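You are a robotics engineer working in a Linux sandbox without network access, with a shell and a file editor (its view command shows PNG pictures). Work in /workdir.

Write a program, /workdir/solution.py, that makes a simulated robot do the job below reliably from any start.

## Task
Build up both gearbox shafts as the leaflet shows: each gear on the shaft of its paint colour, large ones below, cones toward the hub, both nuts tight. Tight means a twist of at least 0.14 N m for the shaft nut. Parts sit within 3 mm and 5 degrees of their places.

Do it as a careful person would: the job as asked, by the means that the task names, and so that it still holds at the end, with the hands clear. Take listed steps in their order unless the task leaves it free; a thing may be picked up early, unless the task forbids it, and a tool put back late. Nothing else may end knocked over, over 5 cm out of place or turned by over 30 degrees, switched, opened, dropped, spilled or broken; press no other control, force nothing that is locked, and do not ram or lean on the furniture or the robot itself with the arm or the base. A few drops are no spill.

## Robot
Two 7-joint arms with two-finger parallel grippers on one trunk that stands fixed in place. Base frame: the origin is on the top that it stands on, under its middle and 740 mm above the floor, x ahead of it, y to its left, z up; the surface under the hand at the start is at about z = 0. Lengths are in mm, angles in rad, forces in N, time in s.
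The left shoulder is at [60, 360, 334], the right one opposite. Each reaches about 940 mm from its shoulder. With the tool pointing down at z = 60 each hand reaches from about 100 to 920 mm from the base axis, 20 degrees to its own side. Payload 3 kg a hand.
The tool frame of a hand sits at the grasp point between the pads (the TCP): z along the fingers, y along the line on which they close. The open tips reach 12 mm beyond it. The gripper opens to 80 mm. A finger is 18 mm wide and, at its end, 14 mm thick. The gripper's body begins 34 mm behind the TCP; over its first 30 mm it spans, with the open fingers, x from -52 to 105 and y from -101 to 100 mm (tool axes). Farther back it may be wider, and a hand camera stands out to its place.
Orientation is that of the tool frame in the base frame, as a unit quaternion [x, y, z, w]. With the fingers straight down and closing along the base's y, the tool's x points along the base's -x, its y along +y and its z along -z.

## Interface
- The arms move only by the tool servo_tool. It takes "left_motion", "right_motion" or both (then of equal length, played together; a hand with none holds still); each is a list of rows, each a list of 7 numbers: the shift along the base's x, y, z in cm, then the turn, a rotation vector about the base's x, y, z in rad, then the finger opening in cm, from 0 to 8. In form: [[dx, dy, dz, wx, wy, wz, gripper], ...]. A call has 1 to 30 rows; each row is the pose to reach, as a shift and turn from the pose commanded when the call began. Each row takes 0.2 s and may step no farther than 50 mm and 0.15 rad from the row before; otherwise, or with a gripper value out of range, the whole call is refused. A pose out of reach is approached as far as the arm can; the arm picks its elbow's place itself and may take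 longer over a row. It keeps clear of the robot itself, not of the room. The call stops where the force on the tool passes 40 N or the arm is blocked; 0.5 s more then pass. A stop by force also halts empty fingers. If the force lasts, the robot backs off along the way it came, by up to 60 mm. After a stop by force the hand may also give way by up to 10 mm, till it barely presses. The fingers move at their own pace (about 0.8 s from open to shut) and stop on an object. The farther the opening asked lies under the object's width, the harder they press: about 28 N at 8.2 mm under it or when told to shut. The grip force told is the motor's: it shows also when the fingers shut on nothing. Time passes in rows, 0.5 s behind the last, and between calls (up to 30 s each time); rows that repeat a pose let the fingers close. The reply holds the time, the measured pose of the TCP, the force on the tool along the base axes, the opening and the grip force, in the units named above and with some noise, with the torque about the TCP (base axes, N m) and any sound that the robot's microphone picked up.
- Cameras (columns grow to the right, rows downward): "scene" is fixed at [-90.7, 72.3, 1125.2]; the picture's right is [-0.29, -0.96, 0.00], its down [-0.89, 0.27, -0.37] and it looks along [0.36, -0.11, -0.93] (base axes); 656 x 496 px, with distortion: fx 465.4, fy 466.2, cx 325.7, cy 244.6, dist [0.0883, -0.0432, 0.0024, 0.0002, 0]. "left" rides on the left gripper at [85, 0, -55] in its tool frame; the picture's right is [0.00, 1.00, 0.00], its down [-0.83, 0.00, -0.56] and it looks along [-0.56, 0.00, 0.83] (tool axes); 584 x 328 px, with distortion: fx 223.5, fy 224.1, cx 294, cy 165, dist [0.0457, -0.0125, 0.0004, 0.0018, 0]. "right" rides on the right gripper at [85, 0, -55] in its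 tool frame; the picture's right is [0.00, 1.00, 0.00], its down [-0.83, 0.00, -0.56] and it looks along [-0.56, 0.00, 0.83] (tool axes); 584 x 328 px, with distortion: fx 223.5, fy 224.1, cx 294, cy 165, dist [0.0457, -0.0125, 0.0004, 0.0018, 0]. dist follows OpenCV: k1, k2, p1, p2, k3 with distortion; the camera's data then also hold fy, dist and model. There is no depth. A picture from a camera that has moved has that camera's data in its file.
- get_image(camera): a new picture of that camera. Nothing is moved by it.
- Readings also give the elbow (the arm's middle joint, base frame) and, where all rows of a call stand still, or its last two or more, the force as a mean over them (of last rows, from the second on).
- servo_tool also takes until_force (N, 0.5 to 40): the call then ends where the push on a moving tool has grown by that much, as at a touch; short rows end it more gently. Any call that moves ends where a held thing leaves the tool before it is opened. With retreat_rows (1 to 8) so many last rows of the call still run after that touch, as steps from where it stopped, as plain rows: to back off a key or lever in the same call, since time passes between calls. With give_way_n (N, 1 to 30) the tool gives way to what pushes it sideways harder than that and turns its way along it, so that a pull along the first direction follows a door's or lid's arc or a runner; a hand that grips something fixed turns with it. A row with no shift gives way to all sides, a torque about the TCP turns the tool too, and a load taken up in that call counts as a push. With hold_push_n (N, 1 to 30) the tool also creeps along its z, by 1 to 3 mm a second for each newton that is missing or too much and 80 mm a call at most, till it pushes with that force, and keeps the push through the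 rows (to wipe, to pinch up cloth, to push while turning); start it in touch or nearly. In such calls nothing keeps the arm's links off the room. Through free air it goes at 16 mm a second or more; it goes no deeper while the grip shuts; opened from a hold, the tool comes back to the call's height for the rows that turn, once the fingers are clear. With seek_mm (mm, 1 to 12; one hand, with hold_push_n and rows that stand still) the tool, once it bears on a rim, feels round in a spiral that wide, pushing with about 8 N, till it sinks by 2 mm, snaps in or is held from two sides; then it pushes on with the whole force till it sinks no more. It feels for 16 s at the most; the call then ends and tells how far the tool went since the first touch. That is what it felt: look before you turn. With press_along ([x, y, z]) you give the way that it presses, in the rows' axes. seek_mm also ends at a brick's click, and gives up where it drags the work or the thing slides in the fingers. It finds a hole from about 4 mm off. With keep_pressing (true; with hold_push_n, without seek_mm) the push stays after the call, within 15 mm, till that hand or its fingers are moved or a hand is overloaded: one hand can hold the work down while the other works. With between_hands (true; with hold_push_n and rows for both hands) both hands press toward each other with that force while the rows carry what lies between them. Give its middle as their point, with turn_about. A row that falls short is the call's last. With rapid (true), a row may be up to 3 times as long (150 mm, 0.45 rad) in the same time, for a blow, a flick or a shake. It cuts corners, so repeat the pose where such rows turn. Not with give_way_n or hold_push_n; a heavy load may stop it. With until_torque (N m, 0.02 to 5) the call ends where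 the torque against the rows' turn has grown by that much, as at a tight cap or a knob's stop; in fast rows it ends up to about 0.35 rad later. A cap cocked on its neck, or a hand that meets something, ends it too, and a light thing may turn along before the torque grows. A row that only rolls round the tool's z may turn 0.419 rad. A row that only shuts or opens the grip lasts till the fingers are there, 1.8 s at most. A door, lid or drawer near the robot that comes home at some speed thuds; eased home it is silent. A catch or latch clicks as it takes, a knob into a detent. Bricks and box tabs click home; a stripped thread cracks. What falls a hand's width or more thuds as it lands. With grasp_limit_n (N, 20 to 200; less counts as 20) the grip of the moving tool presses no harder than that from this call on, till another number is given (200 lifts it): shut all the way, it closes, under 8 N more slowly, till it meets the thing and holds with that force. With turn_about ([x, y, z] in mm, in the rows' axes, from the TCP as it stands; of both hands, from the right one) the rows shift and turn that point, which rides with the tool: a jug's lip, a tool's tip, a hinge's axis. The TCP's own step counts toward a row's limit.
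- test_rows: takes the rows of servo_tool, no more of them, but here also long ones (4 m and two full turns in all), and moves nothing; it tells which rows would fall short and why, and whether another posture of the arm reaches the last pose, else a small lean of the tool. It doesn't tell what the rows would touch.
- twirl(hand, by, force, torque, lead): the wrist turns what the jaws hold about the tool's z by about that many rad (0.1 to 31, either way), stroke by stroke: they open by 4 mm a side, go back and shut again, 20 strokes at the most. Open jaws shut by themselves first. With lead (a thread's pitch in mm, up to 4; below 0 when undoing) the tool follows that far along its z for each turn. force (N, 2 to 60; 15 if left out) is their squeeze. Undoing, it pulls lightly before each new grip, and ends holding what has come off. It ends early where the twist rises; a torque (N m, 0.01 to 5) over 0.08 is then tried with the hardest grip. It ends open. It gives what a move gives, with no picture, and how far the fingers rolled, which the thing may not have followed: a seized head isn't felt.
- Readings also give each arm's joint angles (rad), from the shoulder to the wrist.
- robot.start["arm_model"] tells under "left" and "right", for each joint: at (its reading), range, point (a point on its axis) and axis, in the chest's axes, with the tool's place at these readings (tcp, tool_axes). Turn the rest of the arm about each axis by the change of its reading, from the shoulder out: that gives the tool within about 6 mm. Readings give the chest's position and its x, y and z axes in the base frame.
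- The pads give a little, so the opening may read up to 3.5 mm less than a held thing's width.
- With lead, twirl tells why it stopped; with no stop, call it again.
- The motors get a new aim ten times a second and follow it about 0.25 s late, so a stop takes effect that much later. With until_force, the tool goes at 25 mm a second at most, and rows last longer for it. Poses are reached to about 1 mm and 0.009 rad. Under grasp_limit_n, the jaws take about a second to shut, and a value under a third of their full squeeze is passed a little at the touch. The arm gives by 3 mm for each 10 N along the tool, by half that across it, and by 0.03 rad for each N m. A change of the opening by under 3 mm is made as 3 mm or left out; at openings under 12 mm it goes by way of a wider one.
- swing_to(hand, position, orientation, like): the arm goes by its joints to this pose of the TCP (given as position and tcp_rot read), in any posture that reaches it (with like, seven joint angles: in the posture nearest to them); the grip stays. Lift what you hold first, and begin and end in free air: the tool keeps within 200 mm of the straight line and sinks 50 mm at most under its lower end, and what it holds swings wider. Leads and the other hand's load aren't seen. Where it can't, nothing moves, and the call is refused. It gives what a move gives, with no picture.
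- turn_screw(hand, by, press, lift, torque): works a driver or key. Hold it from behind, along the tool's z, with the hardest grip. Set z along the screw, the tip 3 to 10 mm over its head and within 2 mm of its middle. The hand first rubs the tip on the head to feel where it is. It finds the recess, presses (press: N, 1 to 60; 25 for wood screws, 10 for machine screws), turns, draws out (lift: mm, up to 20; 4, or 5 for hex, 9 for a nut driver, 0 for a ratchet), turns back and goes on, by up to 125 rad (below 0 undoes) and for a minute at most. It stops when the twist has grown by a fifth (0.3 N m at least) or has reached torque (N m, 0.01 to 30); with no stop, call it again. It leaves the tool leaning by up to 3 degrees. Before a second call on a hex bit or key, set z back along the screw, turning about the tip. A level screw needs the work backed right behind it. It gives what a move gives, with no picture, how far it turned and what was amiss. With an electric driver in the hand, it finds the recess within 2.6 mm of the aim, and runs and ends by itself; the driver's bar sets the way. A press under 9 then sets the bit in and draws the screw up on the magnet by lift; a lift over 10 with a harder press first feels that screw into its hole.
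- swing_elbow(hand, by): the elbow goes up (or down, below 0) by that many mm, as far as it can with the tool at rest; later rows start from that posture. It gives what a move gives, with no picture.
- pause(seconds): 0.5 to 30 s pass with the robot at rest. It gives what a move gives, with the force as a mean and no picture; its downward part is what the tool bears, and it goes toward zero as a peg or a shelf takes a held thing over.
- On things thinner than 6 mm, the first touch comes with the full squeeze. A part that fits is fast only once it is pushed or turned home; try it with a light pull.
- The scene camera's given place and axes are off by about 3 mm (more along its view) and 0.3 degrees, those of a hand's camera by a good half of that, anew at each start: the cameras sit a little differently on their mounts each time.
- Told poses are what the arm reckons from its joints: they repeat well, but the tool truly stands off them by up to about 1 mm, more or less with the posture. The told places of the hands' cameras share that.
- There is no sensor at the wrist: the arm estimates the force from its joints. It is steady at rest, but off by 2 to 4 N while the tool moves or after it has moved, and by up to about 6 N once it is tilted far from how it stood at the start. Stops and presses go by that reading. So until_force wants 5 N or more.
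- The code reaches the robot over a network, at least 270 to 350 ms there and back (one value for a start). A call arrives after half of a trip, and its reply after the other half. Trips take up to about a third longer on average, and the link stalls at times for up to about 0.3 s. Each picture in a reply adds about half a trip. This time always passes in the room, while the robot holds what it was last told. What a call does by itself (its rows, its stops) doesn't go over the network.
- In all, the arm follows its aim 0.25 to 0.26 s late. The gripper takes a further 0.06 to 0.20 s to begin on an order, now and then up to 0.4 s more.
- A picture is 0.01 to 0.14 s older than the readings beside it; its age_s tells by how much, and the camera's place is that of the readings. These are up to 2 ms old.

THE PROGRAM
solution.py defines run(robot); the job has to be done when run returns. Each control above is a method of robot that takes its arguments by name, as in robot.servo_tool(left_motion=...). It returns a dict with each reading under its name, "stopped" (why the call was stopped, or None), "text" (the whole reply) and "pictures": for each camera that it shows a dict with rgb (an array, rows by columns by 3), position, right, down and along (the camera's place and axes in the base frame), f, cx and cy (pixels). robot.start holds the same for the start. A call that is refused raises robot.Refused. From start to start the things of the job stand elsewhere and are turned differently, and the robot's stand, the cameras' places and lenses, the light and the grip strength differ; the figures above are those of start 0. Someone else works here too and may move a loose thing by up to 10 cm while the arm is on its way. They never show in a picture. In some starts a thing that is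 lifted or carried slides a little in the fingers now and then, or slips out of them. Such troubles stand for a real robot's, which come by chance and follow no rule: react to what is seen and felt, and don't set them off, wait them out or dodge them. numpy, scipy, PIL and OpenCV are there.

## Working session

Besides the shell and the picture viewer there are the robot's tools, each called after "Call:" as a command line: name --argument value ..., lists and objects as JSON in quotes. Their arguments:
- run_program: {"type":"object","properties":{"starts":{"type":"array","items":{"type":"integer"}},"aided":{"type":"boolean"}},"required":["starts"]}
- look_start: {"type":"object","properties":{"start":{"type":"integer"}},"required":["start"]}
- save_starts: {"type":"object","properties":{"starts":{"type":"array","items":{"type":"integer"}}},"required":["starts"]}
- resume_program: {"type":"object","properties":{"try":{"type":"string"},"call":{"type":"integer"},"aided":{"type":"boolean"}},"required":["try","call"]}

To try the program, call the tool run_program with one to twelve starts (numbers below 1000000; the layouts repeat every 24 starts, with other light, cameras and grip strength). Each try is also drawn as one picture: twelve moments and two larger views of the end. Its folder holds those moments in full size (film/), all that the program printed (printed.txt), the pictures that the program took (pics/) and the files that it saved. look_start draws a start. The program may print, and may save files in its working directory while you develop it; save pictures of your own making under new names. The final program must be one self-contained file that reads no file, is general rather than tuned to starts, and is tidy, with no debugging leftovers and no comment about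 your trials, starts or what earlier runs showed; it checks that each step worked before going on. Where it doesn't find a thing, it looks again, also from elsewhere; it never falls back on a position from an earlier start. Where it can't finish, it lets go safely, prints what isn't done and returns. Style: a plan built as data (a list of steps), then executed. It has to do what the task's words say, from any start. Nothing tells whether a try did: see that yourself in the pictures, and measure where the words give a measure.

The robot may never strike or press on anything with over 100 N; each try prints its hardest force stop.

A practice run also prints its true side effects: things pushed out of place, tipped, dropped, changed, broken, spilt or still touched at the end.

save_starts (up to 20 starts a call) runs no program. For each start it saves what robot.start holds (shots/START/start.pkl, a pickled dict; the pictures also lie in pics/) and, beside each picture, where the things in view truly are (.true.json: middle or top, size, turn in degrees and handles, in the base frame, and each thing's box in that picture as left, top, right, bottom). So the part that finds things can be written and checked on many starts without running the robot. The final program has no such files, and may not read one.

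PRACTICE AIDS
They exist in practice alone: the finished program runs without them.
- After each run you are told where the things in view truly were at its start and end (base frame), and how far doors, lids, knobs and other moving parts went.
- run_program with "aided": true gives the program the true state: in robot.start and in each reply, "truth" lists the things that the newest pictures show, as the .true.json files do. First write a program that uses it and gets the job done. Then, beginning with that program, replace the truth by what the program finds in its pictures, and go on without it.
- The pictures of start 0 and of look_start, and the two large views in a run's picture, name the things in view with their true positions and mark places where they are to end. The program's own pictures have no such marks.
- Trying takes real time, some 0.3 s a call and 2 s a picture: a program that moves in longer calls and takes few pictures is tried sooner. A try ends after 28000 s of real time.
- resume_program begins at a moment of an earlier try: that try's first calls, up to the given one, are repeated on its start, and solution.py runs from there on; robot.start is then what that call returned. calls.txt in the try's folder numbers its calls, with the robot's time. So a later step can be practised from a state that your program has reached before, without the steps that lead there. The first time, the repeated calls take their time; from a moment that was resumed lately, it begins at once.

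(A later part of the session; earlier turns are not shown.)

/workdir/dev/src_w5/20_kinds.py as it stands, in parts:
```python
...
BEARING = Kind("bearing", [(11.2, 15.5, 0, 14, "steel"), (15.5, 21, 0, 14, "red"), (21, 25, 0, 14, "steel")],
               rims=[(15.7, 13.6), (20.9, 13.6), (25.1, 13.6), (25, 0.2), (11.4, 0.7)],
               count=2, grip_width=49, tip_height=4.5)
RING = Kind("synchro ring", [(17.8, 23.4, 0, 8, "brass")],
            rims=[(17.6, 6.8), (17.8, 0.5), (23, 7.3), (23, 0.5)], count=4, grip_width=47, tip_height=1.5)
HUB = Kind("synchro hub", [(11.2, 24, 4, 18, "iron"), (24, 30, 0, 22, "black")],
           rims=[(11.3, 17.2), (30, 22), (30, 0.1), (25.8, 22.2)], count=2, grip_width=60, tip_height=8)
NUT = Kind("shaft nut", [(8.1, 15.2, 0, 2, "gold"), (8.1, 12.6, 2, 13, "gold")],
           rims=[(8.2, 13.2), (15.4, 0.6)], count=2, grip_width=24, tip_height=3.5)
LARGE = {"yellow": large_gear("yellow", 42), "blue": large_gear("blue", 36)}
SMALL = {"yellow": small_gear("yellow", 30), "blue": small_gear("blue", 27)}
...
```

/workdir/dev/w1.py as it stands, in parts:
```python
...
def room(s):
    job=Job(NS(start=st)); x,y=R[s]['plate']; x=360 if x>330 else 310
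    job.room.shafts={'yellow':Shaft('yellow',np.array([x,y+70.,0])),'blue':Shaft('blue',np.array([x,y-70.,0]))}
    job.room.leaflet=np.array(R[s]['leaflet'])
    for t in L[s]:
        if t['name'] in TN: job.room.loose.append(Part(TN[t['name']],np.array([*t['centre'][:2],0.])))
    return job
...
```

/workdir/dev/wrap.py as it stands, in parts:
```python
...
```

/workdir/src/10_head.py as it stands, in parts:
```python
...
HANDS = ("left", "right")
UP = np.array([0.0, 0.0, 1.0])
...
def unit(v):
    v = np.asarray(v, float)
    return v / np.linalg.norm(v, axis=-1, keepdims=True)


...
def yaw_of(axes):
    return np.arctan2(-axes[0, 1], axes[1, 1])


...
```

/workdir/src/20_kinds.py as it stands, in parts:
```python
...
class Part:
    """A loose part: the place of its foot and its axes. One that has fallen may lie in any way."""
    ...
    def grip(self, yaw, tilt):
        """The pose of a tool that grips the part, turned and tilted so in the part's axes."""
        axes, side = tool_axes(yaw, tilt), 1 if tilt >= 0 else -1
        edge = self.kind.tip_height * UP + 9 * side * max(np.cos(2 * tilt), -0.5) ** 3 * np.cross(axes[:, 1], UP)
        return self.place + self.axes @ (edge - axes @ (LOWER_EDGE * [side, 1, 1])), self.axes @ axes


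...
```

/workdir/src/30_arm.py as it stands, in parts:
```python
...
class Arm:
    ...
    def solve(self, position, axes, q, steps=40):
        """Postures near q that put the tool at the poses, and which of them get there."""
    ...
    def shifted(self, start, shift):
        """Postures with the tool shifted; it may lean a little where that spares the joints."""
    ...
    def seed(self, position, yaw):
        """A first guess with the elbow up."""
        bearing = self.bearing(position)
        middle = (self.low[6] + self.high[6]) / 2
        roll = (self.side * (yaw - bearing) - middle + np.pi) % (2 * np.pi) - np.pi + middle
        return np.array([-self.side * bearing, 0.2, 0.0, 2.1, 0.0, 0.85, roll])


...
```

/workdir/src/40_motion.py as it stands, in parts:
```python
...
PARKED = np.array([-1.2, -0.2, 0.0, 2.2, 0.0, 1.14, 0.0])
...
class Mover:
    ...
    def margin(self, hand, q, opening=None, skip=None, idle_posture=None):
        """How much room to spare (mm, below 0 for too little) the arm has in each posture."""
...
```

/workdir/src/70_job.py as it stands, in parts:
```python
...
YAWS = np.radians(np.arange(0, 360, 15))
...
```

```bash
cd /workdir && cat src/70_job.py
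```

```text
# ---------------------------------------------------------------- the job

# Survey poses: bearing from the arm's foot (degrees, outward), distance and tilt (degrees).
SURVEY = [(45, 330, 35), (8, 490, 25), (-5, 300, 40), (-30, 490, 25), (-60, 330, 35)]
SECOND_LOOK = [(65, 360, 30), (28, 470, 20), (20, 290, 42), (-12, 440, 15), (-42, 400, 20), (-78, 340, 30)]
SURVEY_HEIGHT = 350.0
# Poses for a close look: turn from the arm's bearing, and height.
CIRCLE = [(1.4, 165), (0.0, 165), (-1.4, 165), (-2.8, 165), (0.0, 230)]
YAWS = np.radians(np.arange(0, 360, 15))
GRIP_TILTS = np.radians([0, -14, -27, 15, 30, 42, 52, 58, 66, 74, 82])
TURNING_TILTS = np.radians([-27, 46, 52, 58])
TIP_REACH = 12.0                            # of the finger tips, beyond the TCP
PALM_DEPTH = 43.0                           # how far a shaft may come in between the fingers
PLAY = 16.0                                 # how much wider than a part the fingers open
NUT_PITCH, NUT_TORQUE = 1.5, 0.25
CLEAR_OF_SHAFT = SHAFT_TOP + 30


@dataclass
class Hold:
    """A part in a hand: its foot and its axes in the tool frame."""
    hand: str
    kind: Kind
    foot: np.ndarray
    axes: np.ndarray

    def foot_at(self, position, axes):
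        return position + axes @ self.foot

    def moved(self, values):
        """The hold after the part has slid (three values) and tipped (two) between the pads."""
        pivot = (self.kind.tip_height + self.kind.height) / 2 * UP
        tipped = self.axes @ turn([values[3], values[4], 0])
        return replace(self, foot=self.foot + self.axes @ (values[:3] + pivot) - tipped @ pivot, axes=tipped)

    def tool_pose(self, foot, frame):
        """The pose of the tool that gives the part these axes, with its foot at a place."""
        axes = frame @ self.axes.T
        return foot - axes @ self.foot, axes

    def shape(self):
        """Spheres in the tool frame that fill the part."""
        thickness = min(self.kind.height, self.kind.radius) / 2
        centres = prism(np.zeros(3), self.kind.radius - thickness, thickness, self.kind.height - thickness)
        return np.column_stack([self.foot + centres @ self.axes.T, np.full(len(centres), 1.3 * thickness)])


class Job:
    def __init__(self, robot):
        self.room = Room()
        self.mover = Mover(robot, self.room)
        self.mounts = {hand: None for hand in HANDS}
        self.bench = self.hold = self.hand = None

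    def look(self, hand):
        picture = self.mover.call("get_image", camera=hand)["pictures"][hand]
        return View(picture, self.mounts[hand], 
                    (*self.mover.pose(hand), self.mover.width(hand), self.mover.load[hand] is not None))

    def flats(self, views):
        return [Flat(view, self.room.blocks()) for view in views]

    def still_loose(self):
        fitted = [kind for shaft in self.room.shafts.values() for kind, _ in shaft.stack]
        return {kind: kind.count - fitted.count(kind) for kind in KINDS}

    # ---- finding out where things are

    def overlook(self, hand, bearing, distance, tilt):
        arm = self.mover.arms[hand]
        yaw = arm.side * np.radians(bearing)
        position = arm.foot + [distance * np.cos(yaw), distance * np.sin(yaw), SURVEY_HEIGHT]
        posture = self.mover.posture_for(hand, position, tool_axes(yaw, np.radians(tilt)), arm.seed(position, yaw))
        return [self.look(hand)] if self.mover.swing(hand, posture) else []

    def tour(self, poses):
        """Pictures of the whole bench from both hands."""
        hands = sorted(HANDS, key=lambda hand: -abs(self.mover.pose(hand)[0][1]))
        views = [view for hand in hands for view in self.overlook(hand, *poses[0])]
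        for hand in hands:
            views += [view for pose in poses[1:] for view in self.overlook(hand, *pose)]
            self.mover.park(hand)
        return views

    def survey(self):
        """Finds the leaflet, the shafts and the loose parts."""
        views = []
        for poses in (SURVEY, SECOND_LOOK):
            views += self.tour(poses)
            if not self.room.shafts:
                flats = self.flats(views)
                self.bench, self.room.leaflet = find_bench(flats), find_leaflet(flats)
                self.room.shafts = find_shafts(self.flats(views), self.bench)
            self.room.loose = find_parts(self.flats(views), self.bench, self.still_loose())
            if self.room.shafts and len(self.room.loose) == sum(self.still_loose().values()):
                return
        if not self.room.shafts:
            raise Trouble("the shafts are not to be seen")

    def circle(self, hand, place):
        """Pictures of a place from all sides."""
        arm, views = self.mover.arms[hand], []
        for twist, height in CIRCLE:
            yaw, poses = arm.bearing(place) + arm.side * twist, []
            for lean in (0, 0.25, 0.5):
                axes = turn(lean * np.cross(UP, unit((place - arm.foot) * [1, 1, 0]))) @ tool_axes(yaw)
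                poses.append((place * [1, 1, 0] - height * axes[:, 2] + 30 * lean * UP, axes, 0 * UP, 200 * lean))
            with suppress(NoWay):
                self.mover.begin(self.mover.ways(hand, poses, None, None))
                views.append(self.look(hand))
        return views

    def measure_shafts(self, hand):
        """Looks at both shafts from all sides, which also tells how the camera sits on its mount."""
        shafts = sorted(self.room.shafts.values(), key=lambda shaft: -self.mover.arms[hand].side * shaft.place[1])
        views = [(view, shaft.colour) for shaft in shafts for view in self.circle(hand, shaft.place)]
        mount, places, share = calibrate(views, self.room.shafts)
        if share < 0.55 or len(views) < 6:
            raise Trouble(f"the {hand} camera does not show the shafts clearly")
        self.mounts[hand] = mount
        for colour, shaft in self.room.shafts.items():
            shaft.measured[hand] = places[colour]
            shaft.place = places[colour] * [1, 1, 0]

    def notice(self, view, centre):
        """Brings the parts round a place up to date with a picture; returns those that it shows."""
        near = np.linalg.norm(grid(BENCH_X, BENCH_Y) - centre, axis=-1) < 170
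        seen = find_parts(self.flats([view]), self.bench & near, self.still_loose())
        pairs = [(np.linalg.norm(new.place - part.place), new, part)
                 for new in seen for part in self.room.loose if new.kind is part.kind]
        shown = []
        for distance, new, part in sorted(pairs, key=lambda pair: pair[0]):
            taken = any(np.linalg.norm(new.place - known.place) < known.kind.radius + 12
                        for known in self.room.loose if known.kind is not new.kind)
            if new in seen and part not in shown and (distance < 12 or distance < 130 and not taken):
                place, share = locate(view, new.kind, new.place, 4.5)
                seen.remove(new)
                if share > 0.4:
                    part.place = place
                    shown.append(part)
        return shown

    # ---- picking up

    def threading_merits(self, kind, shaft, lowest):
        """How well each hand can put a part on a shaft with each tilt; those that cannot are left out."""
        part, merits = Part(kind, shaft.place + lowest * UP), {hand: {} for hand in HANDS}
        for hand in HANDS:
            for tilt in GRIP_TILTS:
                poses = [(*part.grip(yaw, tilt), (SHAFT_TOP + 20 - lowest) * UP, 0) for yaw in YAWS]
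                ways = self.mover.ways(hand, poses, kind.grip_width + PLAY, shaft)
                if ways:
                    merits[hand][tilt] = max(way.merit for way in ways) / 2 - 25 * abs(tilt)
        return merits

    def grips(self, part, merits, ends=None):
        """The clear ways to grip a part by one of its ends, with the hands and tilts that have a merit."""
        ways = []
        for end in ends or [part] + [part.inverted()] * (part.fallen and part.kind.upside_down is None):
            for hand in HANDS:
                far = 0.03 * np.linalg.norm(part.place - self.mover.arms[hand].foot)
                poses = [(*end.grip(yaw, tilt), far - merit) for tilt, merit in merits[hand].items() for yaw in YAWS]
                poses = [(position, axes, 55 * unit(UP - axes[:, 2]), demerit + 40 * abs(axes[2, 1]))
                         for position, axes, demerit in poses if axes[2, 2] < -0.2 and abs(axes[2, 1]) < 0.55]
                if poses and end.kind.grip_width < FULLY_OPEN - 5:
                    opening = min(end.kind.grip_width + PLAY, FULLY_OPEN)
                    ways += [replace(way, part=part, end=end) for way in self.mover.ways(hand, poses, opening, part)]
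        return ways

    def search(self, hand, part):
        """Looks for a part that is not where it was: from higher up, then all over the bench."""
        arm = self.mover.arms[hand]
        bearing, distance = np.degrees(arm.side * arm.bearing(part.place)), np.linalg.norm(part.place - arm.foot)
        for view in self.overlook(hand, bearing, np.clip(distance + 60, 300, 500), 30):
            if part in self.notice(view, part.place):
                return
        self.survey()

    def grasp(self, ways, failed):
        """Tries the best of some ways to grip and lift a part; tells whether it is held."""
        mover = self.mover
        ways = [replace(way, merit=way.merit - 40 * sum(map(way.is_like, failed))) for way in ways]
        opening = min(max(way.end.kind.grip_width for way in ways) + PLAY, FULLY_OPEN)
        way = mover.begin(ways, opening)
        hand, part, above, expected = way.hand, way.part, mover.aim[way.hand], way.part.place
        if not part.fallen and part not in self.notice(self.look(hand), part.place):
            self.search(hand, part)
            return False
        shift = part.place - expected
        if np.linalg.norm(shift) > 8:
            return False
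        failed.append(way)
        posture, found = mover.arms[hand].solve(way.position + shift, way.axes, mover.posture(hand))
        if not found[0] or mover.margin(hand, posture, opening, part)[0] < -4:
            return False
        if mover.glide(hand, way.position + shift, way.axes, until_force=12):
            mover.glide(hand, opening=0)
            if abs(mover.width(hand) - way.end.kind.grip_width) < 4:
                self.take(hand, part, way.end)
                if not any(mover.glide(hand, *above) or not self.holding() for _ in range(3)):
                    raise Trouble(f"the {part.kind.name} cannot be lifted")
                self.check_hold()
                return True
            mover.glide(hand, opening=opening)
        mover.glide(hand, *above)
        if part.fallen:
            self.room.loose.remove(part)
            self.find_fallen(hand, part.kind, part.middle())
        return False

    def pick(self, kind, merits):
        """Takes the part of a kind that is easiest to get at; lays it otherwise first if no grip will do."""
        failed = []
        for _ in range(10):
            if not any(part.kind is kind for part in self.room.loose):
                self.survey()
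            parts = [part for part in self.room.loose if part.kind is kind]
            if not parts:
                raise Trouble(f"no {kind.name} is to be seen")
            ways = [way for part in parts for way in self.grips(part, merits)]
            if ways:
                if self.grasp(ways, failed):
                    return
            elif self.grasp(self.any_grips(parts[0]), failed):
                self.set_down(kind)
        raise Trouble(f"the {kind.name} could not be gripped")

    def any_grips(self, part):
        ways = (self.grips(part, {hand: dict.fromkeys(GRIP_TILTS[:7], 0) for hand in HANDS})
                or self.grips(part, {hand: dict.fromkeys(TURNING_TILTS, 0) for hand in HANDS}, [part.inverted()]))
        if not ways:
            raise Trouble(f"no hand can get at the {part.kind.name}")
        return ways

    def take(self, hand, part, end):
        """Notes how a part sits in the fingers, which have squared it between them."""
        position, axes = self.mover.pose(hand)
        up = unit(end.axes[:, 2] @ axes * [1, 0, 1])
        foot = (end.middle() - position) @ axes * [1, 0, 1] - end.kind.height / 2 * up
        self.hold = Hold(hand, end.kind, foot, np.column_stack([np.cross([0, 1, 0], up), [0, 1, 0], up]))
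        self.room.loose.remove(part)
        self.mover.load[hand] = self.hold.shape()

    def holding(self):
        return self.hold is not None and self.mover.width(self.hold.hand) > self.hold.kind.grip_width - 8

    def check_hold(self):
        if not self.holding():
            raise Trouble(f"the {self.hold.kind.name} has slipped out of the fingers")

    def let_go(self, rise_to):
        """Opens the fingers and takes them straight up."""
        mover, hand = self.mover, self.hold.hand
        mover.glide(hand, opening=self.hold.kind.grip_width + PLAY)
        self.hold = mover.load[hand] = None
        position = mover.aim[hand][0]
        mover.glide(hand, [*position[:2], max(position[2], rise_to)])

    def carrying_ways(self, foot, rise, skip=None, tilt=0.0):
        """The ways to lower the held part, tilted so, until its foot or the foot's plumb line is at a place."""
        hold = self.hold
        bearing, poses = self.mover.arms[hold.hand].bearing(foot), []
        for twist in YAWS - np.pi:
            frame = turn([0, 0, bearing + twist]) @ turn([0, tilt, 0])
            poses.append((*hold.tool_pose(foot, frame), rise * UP, 8 * abs(twist)))
        return self.mover.ways(hold.hand, poses, None, skip)

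    def free_place(self, hand):
        """A place near a hand where the bench is bare all round."""
        inner = cv2.erode(self.bench.astype(np.uint8), np.ones((61, 61)), borderValue=0) > 0
        cells = grid(BENCH_X, BENCH_Y)[::8, ::8][inner[::8, ::8]]
        reach = np.linalg.norm(cells - self.mover.arms[hand].foot, axis=1)
        away = np.linalg.norm(cells - self.mover.pose(hand)[0], axis=1)
        return cells[(np.minimum(self.room.gap(cells), 150) - 0.5 * np.abs(reach - 460) - 0.1 * away).argmax()]

    def set_down(self, kind):
        """Puts the held part on the bench: upright if the hand can, else on its side."""
        mover, hold, place = self.mover, self.hold, self.free_place(self.hold.hand)
        side = kind.side_tilt if hold.kind is kind else np.pi - kind.side_tilt
        for tilts, above in [([0], 1)] * (hold.kind is kind) + [([side, -side], above) for above in (1, 5, 10)]:
            feet = [place + (hold.kind.depth(turn([0, tilt, 0])[2]) + above) * UP for tilt in tilts]
            ways = [way for foot, tilt in zip(feet, tilts) for way in self.carrying_ways(foot, 50, None, tilt)]
            if ways:
                break
        way = mover.begin(ways)
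        self.check_hold()
        mover.glide(hold.hand, way.position + 8 * UP, way.axes)
        mover.glide(hold.hand, way.position - UP * (above == 1), pace=2, until_force=8)
        self.let_go(way.position[2] + 60)
        if tilts == [0]:
            self.room.loose.append(Part(kind, place))
        else:
            self.find_fallen(hold.hand, kind, place)

    # ---- fitting

    def gauge(self):
        """Measures how the part sits in the fingers now."""
        hold = self.hold
        view, (position, axes) = self.look(hold.hand), self.mover.pose(hold.hand)
        self.check_hold()

        def sighting(values):
            now = hold.moved(values)
            return Sighting(view, hold.kind, position + axes @ now.foot, axes @ now.axes)

        unmoved = np.zeros(5)
        slides = lattice(np.arange(-8, 8.1), [0], np.arange(-12, 3.1, 0.75), [0], np.arange(-0.4, 0.41, 0.08))
        near, near_share = fit_edges(sighting, [unmoved], unmoved, np.array([0.4, 0.3, 0.4, 0.003, 0.005]))
        far, far_share = fit_edges(sighting, slides, unmoved, np.array([1.5, 0.3, 2.0, 0.005, 0.04]))
        if max(near_share, far_share) < 0.45:
            raise Trouble(f"the {hold.kind.name} is askew in the fingers")
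        self.hold = hold.moved(far if far_share > near_share + 0.12 else near)

    def thread(self, shaft, lowest):
        """Carries the held part over a shaft and lowers it, as far as the hand can go with it."""
        mover, hand, kind = self.mover, self.hold.hand, self.hold.kind
        place = shaft.measured[hand]
        frame = mover.begin(self.carrying_ways(place + lowest * UP, SHAFT_TOP + 20 - lowest, shaft)).axes @ self.hold.axes
        self.gauge()
        mover.glide(hand, *self.hold.tool_pose(place + (SHAFT_TOP + 5) * UP, frame))
        self.check_hold()
        mover.glide(hand, self.hold.tool_pose(place + lowest * UP, frame)[0], pace=2.5,
                    until_force=6 if kind is NUT else 12)
        if self.holding() and self.hold.foot_at(*mover.pose(hand))[2] > SHAFT_TOP - 4:
            mover.glide(hand, rest=2, hold_push_n=8, seek_mm=4, press_along=[0, 0, -1])
            mover.aim[hand] = mover.pose(hand)
        if self.hold.foot_at(*mover.pose(hand))[2] > SHAFT_TOP - 4:
            self.check_hold()
            mover.glide(hand, mover.aim[hand][0] + 20 * UP)
            raise Trouble(f"the {kind.name} does not go over the shaft")

    def put_on(self, kind, colour, lowest):
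        """Fetches a part and lets it go on a shaft; begins anew if it slips or sticks."""
        shaft, lowest = self.room.shafts[colour], max(lowest, SHAFT_TOP - PALM_DEPTH - kind.tip_height)
        merits = self.threading_merits(kind, shaft, lowest)
        for attempts_left in range(4, -1, -1):
            try:
                self.pick(kind, merits)
                self.thread(shaft, lowest)
            except Trouble as trouble:
                if self.hold is None or not attempts_left:
                    raise
                print(f"Trying again: {trouble}.")
                if self.holding():
                    self.set_down(kind)
                else:
                    self.recover(kind)
                continue
            self.hand = self.hold.hand
            self.let_go(CLEAR_OF_SHAFT)
            shaft.stack.append((kind, lowest))
            return

    def recover(self, kind):
        hand = self.hold.hand
        self.let_go(120)
        self.find_fallen(hand, kind, self.mover.pose(hand)[0])

    def find_fallen(self, hand, kind, near):
        self.circle(hand, near)

    def hover(self, shaft, opening=None):
        """Brings a hand over a shaft with the fingers straight down: the one in use, if it reaches."""
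        mover, ways = self.mover, []
        position, axes = mover.pose(self.hand)
        if np.linalg.norm((position - shaft.place)[:2]) < 8 and axes[2, 2] < -0.995:
            axes = tool_axes(yaw_of(axes))
        else:
            for hand in HANDS:
                bearing = mover.arms[hand].bearing(shaft.place)
                poses = [(shaft.measured[hand] + CLEAR_OF_SHAFT * UP, tool_axes(bearing + twist), 0 * UP,
                          8 * abs(twist) + 25 * (hand != self.hand)) for twist in YAWS - np.pi]
                ways += mover.ways(hand, poses, None, shaft)
            way = mover.begin(ways)
            self.hand, axes = way.hand, way.axes
        mover.glide(self.hand, shaft.measured[self.hand] + CLEAR_OF_SHAFT * UP, axes, opening)

    def seen_height(self, shaft, seat):
        """How high the foot of the uppermost part on a shaft is, from a picture."""
        self.hover(shaft)
        view, place, kind = self.look(self.hand), shaft.measured[self.hand], shaft.stack[-1][0]

        def sighting(values):
            screens = [(0, 11.5, -values[2], SHAFT_TOP - 17 - values[2]), (0, 8.5, 0, SHAFT_TOP - values[2])]
            return Sighting(view, kind, place + values[:3], turn([*values[3:], 0]), screens)

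        trials = lattice([0], [0], np.arange(seat - 4, SHAFT_TOP, 1.0), [0], [0])
        values, share = fit_edges(sighting, trials, np.array([0, 0, seat, 0, 0]), np.array([0.5, 0.5, 30, 0.03, 0.03]))
        return values[2] if share > 0.5 else np.inf

    def press(self, shaft, seat):
        """Pushes the uppermost part down, with a finger tip on each side of the shaft; tells how far it went."""
        mover, kind, opening = self.mover, shaft.stack[-1][0], 29
        top, ways = seat + kind.height, []
        rise = (SHAFT_TOP + 25 - top) * UP
        for hand in HANDS:
            tools = [tool_axes(yaw, np.radians(60)) for yaw in YAWS]
            poses = [(shaft.measured[hand] + top * UP - axes @ LOWER_EDGE, axes, rise,
                      0.02 * np.linalg.norm(shaft.place - mover.pose(hand)[0])) for axes in tools]
            ways += mover.ways(hand, poses, opening, shaft)
        way = mover.begin(ways, opening)
        hand = self.hand = way.hand
        mover.glide(hand, way.position + rise, way.axes)
        mover.glide(hand, way.position + 5 * UP, pace=5)
        for depth in (3, 6, 8, 10):
            if mover.reading["stopped"] or mover.reading[f"{hand}_ft_force"][2] > 28:
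                break
            mover.glide(hand, way.position - depth * UP, pace=2, rest=2)
        reached = mover.pose(hand)[0][2] - way.position[2] + seat
        mover.glide(hand, way.position + rise)
        return reached

    def seat(self, colour, seat):
        """Sees to it that the uppermost part on a shaft is down on its seat."""
        shaft = self.room.shafts[colour]
        kind = shaft.stack[-1][0]
        seated = kind is not BEARING and abs(self.seen_height(shaft, seat) - seat) < 2
        if not (seated or any(abs(self.press(shaft, seat) - seat) < 1.5 for _ in range(3))):
            raise Trouble(f"the {kind.name} is not on its seat")
        shaft.stack[-1] = kind, seat

    def felt_height(self, shaft, seat):
        """How high the foot of the nut is, by touching its top on both sides of the shaft."""
        self.hover(shaft, 20)
        mover, hand, place = self.mover, self.hand, shaft.measured[self.hand]
        mover.glide(hand, place + (seat + NUT.height + TIP_REACH - 4) * UP, pace=2, until_force=7)
        height = mover.pose(hand)[0][2] - place[2] - TIP_REACH - NUT.height
        self.hover(shaft)
        return height

    def twirl(self, by):
        """Turns the nut; tells whether it has stopped."""
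        mover, hand = self.mover, self.hand
        reply = mover.call("twirl", hand=hand, by=by, force=15, torque=NUT_TORQUE, lead=np.sign(by) * NUT_PITCH)
        mover.aim[hand], mover.asked[hand] = mover.pose(hand), mover.width(hand)
        return bool(reply["stopped"])

    def tighten(self, colour, seat):
        """Runs the nut down until it stands on its seat and withstands the torque there."""
        shaft, jammed_at = self.room.shafts[colour], np.inf
        for _ in range(8):
            height = self.felt_height(shaft, seat)
            if height < seat - 2:
                raise Trouble("the nut is not on the shaft")
            seated = height < seat + 2
            self.hover(shaft, NUT.grip_width + PLAY)
            self.mover.glide(self.hand, shaft.measured[self.hand] + (height + NUT.tip_height + TIP_REACH) * UP)
            if not seated and abs(height - jammed_at) < 1:
                self.twirl(-7)
            stopped = self.twirl(min(20, 6 + 2 * np.pi * max(height - seat, 0) / NUT_PITCH))
            self.mover.glide(self.hand, shaft.measured[self.hand] + CLEAR_OF_SHAFT * UP, opening=NUT.grip_width + PLAY)
            if seated and stopped:
                shaft.stack[-1] = NUT, seat
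                return
            jammed_at = height if stopped else np.inf
        raise Trouble("the nut does not come tight on its seat")

    def withdraw(self):
        """Puts down what is still held and takes both arms out of the way, as far as that can be done."""
        if self.holding():
            with suppress(Trouble):
                self.set_down(self.hold.kind)
        for hand in sorted(HANDS, key=lambda hand: abs(self.mover.pose(hand)[0][1])):
            with suppress(Trouble):
                self.mover.park(hand)
```

```bash
cd /workdir && cat src/80_plan.py dev/wrap.py dev/mk.sh dev/res.sh dev/L.py dev/w1.py dev/d1.py
```

```text
# ---------------------------------------------------------------- the plan

# What goes on each shaft, from below: the kinds for the two shafts, the height of their seat,
# the height to which the hand brings them, and what takes them the rest of the way.
BUILD_ORDER = [
    (BEARING, BEARING, 40, 122, Job.seat),
    (LARGE["yellow"], LARGE["blue"], 54, 56, Job.seat),
    (RING, RING, 73, 75, Job.seat),
    (HUB, HUB, 77, 79, Job.seat),
    (RING, RING, 95, 100, Job.seat),
    (SMALL["yellow"], SMALL["blue"], 95, 97, Job.seat),
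    (NUT, NUT, 123, 128, Job.tighten)]


def plan():
    """The steps of the job, each as (words, method of Job, arguments)."""
    steps = [("survey the bench", Job.survey, ())]
    steps += [(f"measure the shafts with the {hand} hand", Job.measure_shafts, (hand,)) for hand in HANDS]
    for *kinds, seat, release, finish in BUILD_ORDER:
        for kind, colour in zip(kinds, SHAFTS):
            steps += [(f"put a {kind.name} on the {colour} shaft", Job.put_on, (kind, colour, release)),
                      (f"{finish.__name__} that {kind.name}", finish, (colour, seat))]
    return steps


def run(robot):
    job, steps = Job(robot), plan()
    for number, (words, action, arguments) in enumerate(steps):
        try:
            action(job, *arguments)
        except Trouble as trouble:
            print(f"Stopped: {trouble}. Not done:", *(words for words, *_ in steps[number:]), sep="\n- ")
            break
    else:
        print("Both shafts are built up and both nuts are tight.")
    job.withdraw()

# ======== dev instrumentation
import pickle,time,traceback
np.set_printoptions(precision=2,suppress=True,linewidth=170)
_log=open('log.txt','w'); _D={'n':0,'truth':None,'job':None}
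def _p(*a): _log.write(' '.join(map(str,a))+'\n'); _log.flush()
_call=Mover.call
def _c(self,control,**k):
    h=k.get('hand') or k.get('camera') or ('left' if 'left_motion' in k else 'right')
    try: r=_call(self,control,**k)
    except Trouble as e: _p('      !!',control,h,str(e).replace('swing_to was refused: it found no way there; nothing moved','')[:200],self.posture(h),np.array(k.get('like',[]))); _D['n']+=1; raise
    _D['n']+=1
    if control=='get_image':
        p=dict(r['pictures'][h]); p['truth']=r.get('truth'); p['reading']={a:b for a,b in self.reading.items() if a not in('pictures','truth')}; p['hand']=h
        p['mount']=_D['job'].mounts.get(h); p['png']=cv2.imencode('.png',p.pop('rgb'))[1]; pickle.dump(p,open(f"p{_D['n']:03d}.pkl",'wb')); _D['truth']=r.get('truth')
    if control=='get_image': _p(f"    {_D['n']:3d} pic",(p['position']-self.pose(h)[0])@self.pose(h)[1])
    elif h in HANDS:
        _p(f"    {_D['n']:3d} {r['t']:6.1f} {control[:6]} {h[0]}",self.pose(h)[0].round(1),np.array(r[h+'_ft_force']),r[h+'_grip_width'],*([r[h+'_wrist_torque'],r.get('fingers rolled')] if control in('twirl','pause') or 'until_torque' in k else []),(r['stopped'] or '').replace('the force on the tool changed by as much as was asked','FORCE').split('; the commanded')[0][:150],r.get('sound') or '',('\n'+r['text'][-400:]) if 'seek_mm' in k else '')
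    return r
Mover.call=_c
def _near(place,d=40):
    T=[t for t in (_D['truth'] or []) if np.linalg.norm(np.array(t['centre'][:2])-place[:2])<d]
    return [(t['name'][-9:],t['centre'],t['tilt'],t['foot_top_z']) for t in sorted(T,key=lambda t:-t['centre'][2])[:2]]
_fe=fit_edges
def fit_edges(s,trials,guess,spread):
    v,share=_fe(s,trials,guess,spread); k=s(v)
    if len(v)>2: _p('   fit',k.kind.name,v,round(share,2),k.place,_near(k.place))
    elif 'shaft' not in k.kind.name or 'nut' in k.kind.name: _p('   loc',k.kind.name,round(share,2),k.place,_near(k.place,10))
    return v,share
_cal=calibrate
def calibrate(v,s):
    m,pl,share=_cal(v,s); _p('   cal',len(v),m[:3],m[3:]*1000,*pl.values(),round(share,2)); return m,pl,share
_fp=find_parts
def find_parts(flats,*a,**k):
    r=_fp(flats,*a,**k); _p('   found',len(r),[(p.kind.name[-9:],int(p.place[0]),int(p.place[1]),round(p.fit,2)) for p in r]); return r
_bg=Mover.begin
def _b(self,ways,opening=None):
    w=_bg(self,ways,opening); _p('   way',len(ways),w.hand,round(w.merit),'yaw',round(np.degrees(np.arctan2(-w.axes[0,1],w.axes[1,1]))),'tilt',round(np.degrees(np.arccos(min(1,-w.axes[2,2])))),w.start,self.posture(w.hand)-w.start if abs(self.posture(w.hand)-w.start).max()>0.1 else ''); return w
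Mover.begin=_b
_ji=Job.__init__
def _j(self,robot): _ji(self,robot); _D['job']=self
Job.__init__=_j
_ti=Trouble.__init__
def _t(self,*a):
    _ti(self,*a)
    if 'refused' not in a[0]: _p('   TROUBLE',*a)
Trouble.__init__=_t
_plan=plan; _RESUME=None
def _state(job): return dict(reading={k:v for k,v in job.mover.reading.items() if k not in('pictures','truth')},start=_D['start'],room=job.room,mounts=job.mounts,hand=job.hand,bench=None if job.bench is None else np.packbits(job.bench))
import io
class _P(pickle.Pickler):
    def persistent_id(s,o):
        if isinstance(o,Kind): return ('kind',o.name)
        if isinstance(o,(Room,Part,Shaft)): return (type(o).__name__,o.__dict__)
class _U(pickle.Unpickler):
    def persistent_load(s,p):
        if p[0]=='kind': return [k for k in KINDS if k.name==p[1]][0]
        return globals()[p[0]](**{k:v for k,v in p[1].items() if k in globals()[p[0]].__dataclass_fields__})
def _step(i,name,action):
    def f(job,*a):
        if _RESUME and not _D.get('loaded'):
            S=_D['loaded']=_D['S']; job.room.__dict__.update(S['room'].__dict__); job.mounts=S['mounts']; job.hand=S['hand']; job.bench=np.unpackbits(S['bench'])[:len(BENCH_X)*len(BENCH_Y)].reshape(len(BENCH_X),-1)>0
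            for h in HANDS: job.mover.asked[h]=job.mover.width(h)
        _p('##',name,'call',_D['n'],round(time.process_time())); _P(open(f"s{_D['n']:03d}.pkl",'wb')).dump({**_state(job),'step':i})
        return action(job,*a)
    return f
def plan():
    P=[(n,_step(i,n,a),x) for i,(n,a,x) in enumerate(_plan())]
    return P[_D['S']['step']:_RESUME[2]] if _RESUME else P
_print=print
def print(*a,**k): _print(*a,**k); _p('   PRINT',*a)
_run=run
def run(robot):
    if _RESUME:
        S=_D['S']=_U(open(f'/workdir/runs/{_RESUME[0]}/s{_RESUME[1]:03d}.pkl','rb')).load(); _D['n']=_RESUME[1]
        robot.start={**S['start'],**S.get('reading',{}),**robot.start}
    _D['start']={k:v for k,v in robot.start.items() if k not in('pictures','truth')}
    try: _run(robot)
    except Exception: _p(traceback.format_exc()); print(traceback.format_exc()[-300:])
cd /workdir; cat src/*.py dev/wrap.py "$@" > solution.py; python -m py_compile solution.py
# usage: res.sh run call [last step]
cd /workdir; sh dev/mk.sh $4; echo "_RESUME=('$1',$2,${3:-None})" >> solution.py
import sys,os; sys.path.insert(0,'/workdir/dev')
from cam import *
import json,time
for f in sorted(glob.glob('/workdir/src/*.py')): exec(compile(open(f).read(),f,'exec'))
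np.set_printoptions(precision=2,suppress=True,linewidth=170)
TN={'ball bearing':BEARING,'brass synchro ring':RING,'synchro hub':HUB,'shaft nut':NUT,**{f'large {c} marked gear':LARGE[c] for c in LARGE},**{f'small {c} marked gear':SMALL[c] for c in SMALL}}
def LV(path,hand=None):
    p=pickle.load(open(path,'rb')); tool=None
    if hand and 'reading' in p:
        r=p['reading']; tool=(np.array(r[hand+'_position']),Rotation.from_quat(r[hand+'_tcp_rot']).as_matrix(),r[hand+'_grip_width'])
    return View(p,tool=tool)
def survey_views(run): return [LV(f,f.split('_')[-2]) for f in sorted(glob.glob(f'{run}/survey_*_*.pkl'))]
def truth_of(vs):
    T={}
    for v in vs:
        for t in v.picture['truth']:
            T[t['name'],tuple(np.round(t['centre'][:2],-1))]=t
    return list(T.values())
from types import SimpleNamespace as NS
def draw(s,half=45,size=450,zc=None,text=''):
    v=s.view; pts,px,_=s.outline(); c=s.place+(s.kind.height/2 if zc is None else zc)*s.axes[:,2]
    u=v.project(c); d=np.linalg.norm(c-v.centre); h=half/d*v.picture['f']*1.1; k=-size/2/h
    M=np.array([[k,0,size/2-k*u[0]],[0,k,size/2-k*u[1]]])
    im=gam(cv2.warpAffine((v.rgb*(0.6+0.4*v.free[:,:,None])).astype(np.uint8)[:,:,::-1].copy(),M,(size,size),flags=cv2.INTER_CUBIC),0.7)
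    for q in px: cv2.circle(im,tuple(np.round((M@[*q,1])*8).astype(int).tolist()),10,(255,0,255),-1,cv2.LINE_AA,3)
    cv2.putText(im,text,(4,16),0,0.5,(0,255,255),1)
    return im
def PV(run,n):
    p=pickle.load(open(f'{run}/p{n:03d}.pkl','rb')); p['rgb']=cv2.imdecode(p['png'],-1); r=p['reading']; h=p['hand']
    tool=(np.array(r[h+'_position']),Rotation.from_quat(r[h+'_tcp_rot']).as_matrix(),r[h+'_grip_width'])
    v=View(p,p['mount'],(*tool,r[h+'_finger_force']>10)); v.tool=tool; v.hand=h; return v
def pics(run): return sorted(int(f[-7:-4]) for f in glob.glob(f'{run}/p[0-9][0-9][0-9].pkl'))
def held(v):
    p,R,w=v.tool
    if w>79: return None
    for t in v.picture['truth'] or []:
        if t['name'] in TN and np.linalg.norm(p-t['centre'])<25 and abs(TN[t['name']].grip_width-w)<4: return t
from L import *
st=pickle.load(open('/workdir/shots/0/start.pkl','rb')); L=json.load(open('/workdir/dev/layouts.json')); R=json.load(open('/workdir/dev/rooms.json')); R['22']['plate']=[305,-130]
def room(s):
    job=Job(NS(start=st)); x,y=R[s]['plate']; x=360 if x>330 else 310
    job.room.shafts={'yellow':Shaft('yellow',np.array([x,y+70.,0])),'blue':Shaft('blue',np.array([x,y-70.,0]))}
    job.room.leaflet=np.array(R[s]['leaflet'])
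    for t in L[s]:
        if t['name'] in TN: job.room.loose.append(Part(TN[t['name']],np.array([*t['centre'][:2],0.])))
    return job
if __name__=='__main__':
  import collections; C=collections.Counter(); t0=time.process_time()
  for s in list(L)[int(sys.argv[1])::int(sys.argv[2])]:
    job=room(s)
    for *kinds,seat,low,_ in BUILD_ORDER:
      for kind,sh in zip(kinds,job.room.shafts.values()):
        M=job.threading_merits(kind,sh,max(low,SHAFT_TOP-PALM_DEPTH-kind.tip_height))
        W=[w for p in job.room.loose if p.kind is kind for w in job.grips(p,M)]; w=max(W,key=lambda w:w.merit,default=None)
        tilt=w and round(np.degrees(np.arccos(min(1,-w.axes[2,2])))); C[tilt]+=1
        if len(W)<10: print(s,kind.name,w and w.part.place[:2],len(W),*([w.hand,round(w.merit),tilt] if w else [[p.place for p in job.room.loose if p.kind is kind],{h:np.degrees(list(M[h])).round() for h in M}]))
        job.room.loose.remove(w.part if w else [p for p in job.room.loose if p.kind is kind][0]); sh.stack.append((kind,seat))
  print(C,time.process_time()-t0)
from L import *
run=sys.argv[1]; lo=int(sys.argv[2]); name=sys.argv[3]; ims=[]
for n in pics(run):
    if n<lo: continue
    v=PV(run,n); T=[t for t in v.picture['truth'] if name in t['name'] and t['centre'][2]<60]
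    if T:
        t=T[0]; c=np.array(t['centre']); u=v.project(c); d=np.linalg.norm(c-v.centre); print(n,t['centre'],t['tilt'],t['foot_top_z'],round(d))
        k=330/(150/d*224); M=np.array([[k,0,165-k*u[0]],[0,k,165-k*u[1]]])
        ims.append(gam(cv2.warpAffine(v.rgb.astype(np.uint8)[:,:,::-1].copy(),M,(330,330),flags=cv2.INTER_CUBIC),0.8))
    if len(ims)==6: break
if ims: cv2.imwrite('dev/o.png',np.hstack(ims))
```

```bash
cd /workdir && sed -i 's/      for kind,sh in zip(kinds,job.room.shafts.values()):/      for kind,sh in zip(kinds,job.room.shafts.values()):\n        if not any(p.kind is kind for p in job.room.loose): sh.stack.append((kind,seat)); continue/' dev/w1.py && nproc && free -m && (export OMP_NUM_THREADS=1 OPENBLAS_NUM_THREADS=1; python dev/w1.py 0 2 > /tmp/a.txt 2>&1 & python dev/w1.py 1 2 > /tmp/b.txt 2>&1; wait; cat /tmp/a.txt /tmp/b.txt)
```

```text
2
               total        used        free      shared  buff/cache   available
Mem:            3984         355        3446          13         408        3628
Swap:              0           0           0
0 synchro ring [ 142. -260.] 9 right 11 52
2 large blue gear [ 189. -353.] 9 right 4 52
4 synchro ring [228.  84.] 7 right 18 14
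8 synchro ring [95.  0.] 6 left 5 27
20 synchro ring [180. 355.] 5 left 3 52
Counter({0: 107, 15: 17, 14: 10, 52: 10, 42: 10, 30: 9, 27: 2, 58: 1}) 172.593880055
5 shaft nut [280.  24.] 3 right 5 27
9 bearing [ 126. -242.] 9 right 19 52
19 synchro ring None 0 [array([167., 278.,   0.])] {'left': array([-14., -27.,  15.,  30.,  42.,  52.,  58.,  66.,  74.,  82.]), 'right': array([  0., -14., -27.,  15.,  30.,  42.,  52.,  58.,  66.])}
21 synchro ring [ 182. -420.] 8 right 13 52
Counter({0: 108, 15: 17, 30: 15, 42: 11, 52: 7, 14: 4, 27: 2, None: 1}) 170.471181155
```

```bash
cd /workdir && python - <<'E'
import json
L=json.load(open('dev/layouts.json')); R=json.load(open('dev/rooms.json'))
for t in L['19']: print(t['name'],t['centre'])
print(R['19'])
E
grep -n "found\|##\|cal\|TROUBLE" runs/039_start91/log.txt | head -20
```

```text
ball bearing [132.0, 169.0, 7.0]
large yellow marked gear [335.0, 600.0, 14.0]
synchro hub [121.0, 616.0, 11.0]
brass synchro ring [167.0, 278.0, 4.0]
small yellow marked gear [258.0, -73.0, 14.0]
ball bearing [407.0, 60.0, 7.0]
large blue marked gear [408.0, -32.0, 14.0]
brass synchro ring [119.0, -134.0, 4.0]
synchro hub [156.0, -31.0, 11.0]
brass synchro ring [349.0, -136.0, 4.0]
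small blue marked gear [256.0, 438.0, 14.0]
shaft nut [415.0, 185.0, 7.0]
shaft nut [420.0, 323.0, 7.0]
leaflet [585.0, 160.0, 133.0]
{'plate': [300, 160], 'leaflet': [489.0584806061668, 163.3503516834401, -0.03490658503988659]}
1:## survey the bench call 0 0
26:   found 14 [('chro ring', 86, 486, 0.86), ('blue gear', 252, 438, 0.85), ('shaft nut', 418, 324, 0.84), ('chro ring', 120, -134, 0.83), ('nchro hub', 118, 616, 0.83), ('nchro hub', 158, -30, 0.82), ('llow gear', 332, 600, 0.81), ('blue gear', 408, -32, 0.81), ('shaft nut', 414, 184, 0.8), ('chro ring', 352, -136, 0.8), ('chro ring', 166, 280, 0.79), ('llow gear', 258, -72, 0.71), ('bearing', 132, 168, 0.59), ('bearing', 408, 60, 0.56)]
27:## measure the shafts with the left hand call 24 89
39:   cal 5 [ 0.41 -1.02 -0.53] [-8.78 -0.47 -0.41] [308.   232.     0.01] [309.33  91.04   0.01] 0.87
40:   TROUBLE the left camera does not show the shafts clearly
41:Traceback (most recent call last):
53:Traceback (most recent call last):
```

```bash
cd /workdir && cat > dev/w6.py <<'E'
from w1 import *
job=room('19'); job.room.shafts['yellow'].place[:2]=308,232; job.room.shafts['blue'].place[:2]=309,91
for sh,c in zip(job.room.shafts.values(),LARGE):
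    sh.stack=[(BEARING,40),(LARGE[c],54),(RING,73),(HUB,77)]
part=Part(RING,np.array([167.,278,0])); job.room.loose=[p for p in job.room.loose if p.kind in (NUT,*SMALL.values())]+[part]
m=job.mover
for hand in HANDS:
  arm=m.arms[hand]
  for tilt in GRIP_TILTS[:8]:
    P=[part.grip(y,tilt) for y in YAWS]; pos=np.array([p for p,_ in P]); ax=np.array([a for _,a in P])
    q,f=arm.solve(pos,ax,[arm.seed(p,yaw_of(a)) for p,a in P])
    f2=(np.abs(q[:, 4]) < 1.6) & (q[:, 5] > 0.4 * np.abs(q[:, 4]) - 0.1)
    mg=m.margin(hand,q,63,part,PARKED); st=arm.shifted(q,55*unit(UP-ax[:,:,2])); mg2=m.margin(hand,st,63,part,PARKED)
    print(hand,round(np.degrees(tilt)),' '.join('  . ' if not a else ('  w ' if not b else f'{min(c,d):4.0f}') for a,b,c,d in zip(f,f2,mg,mg2)))
E
cd dev && python w6.py
```

```text
left 0   .    .    .    .    .    .    .    .    .    .    .    .    .    .    .    .    .    .    .    .    .    .    .    . 
left -14   .    .    .    .    .    .    .    .    .    .    .    .    .    .    .    .    .    .    .    .    .    .    .    . 
left -27   .    .    .    .    .    .    .    .    .    .    .    .    .    .    .    .    .    .    .    .    .    .    .    . 
left 15   .    .    .    .    .    .    .    .    .    .    .    .    .    .    .    .    .    .    .    .    .    .    .    . 
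left 30   .    .    .    .    .    .    .    .    .    .    .    .    .    .    .    .    .    .    .    .    .    .    .    . 
left 42  -16  -20  -28   .    .    .    .    .    .    .    .    .    .    .    .    .    .   -26  -13  -27  -26  -15  -26  -34
left 52  -34  -36  -37  -42  -65   .    .    .    .    .    .    .    .    .    .   -66  -43  -18  -13  -30  -37  -34  -39  -55
left 58  -44  -37  -40  -39  -63  -81   .    .    .    .    .    .    .    .   -81  -63  -39  -23  -23  -31  -42  -36  -52  -56
right 0  -65  -65  -65  -73  -73  -65  -65  -65  -65  -65  -65  -65  -65  -65  -65  -73  -73  -65  -65  -66  -67  -76  -76  -67
right -14  -72  -63  -70  -76  -67  -50  -30  -14  -15  -12  -17  -23  -36  -47  -56  -67  -76  -74  -88 -101 -109 -108 -101  -88
right -27  -75  -82  -77   w    w    w    w    w    w   -13  -30  -31  -46  -63  -81  -98 -108 -118 -109  -89 -102 -128 -118  -90
right 15  -38  -50  -59  -67  -76  -72  -87 -100 -108 -112 -105  -89  -72  -65  -71  -76  -67  -50  -29  -36  -47  -51  -51  -47
right 30  -42  -59  -78  -98 -112 -129 -118 -104 -102 -128 -116  -88  -80  -86  -79   w    w    w    w    w    w   -29  -29  -28
right 42  -16  -24  -44  -67   .    .    .  -130 -119 -123 -122  -91  -99  -93   w    w    w    w    w    w    w    w   -26  -34
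right 52  -34  -36  -37   .    .    .    .    .    .  -124 -124 -110 -112 -101   w    w    .    .    .    .    w   -34  -39  -55
right 58  -44  -37   .    .    .    .    .    .    .  -126 -122 -108 -119 -104   w    w    .    .    .    .    w   -36  -52  -56
```

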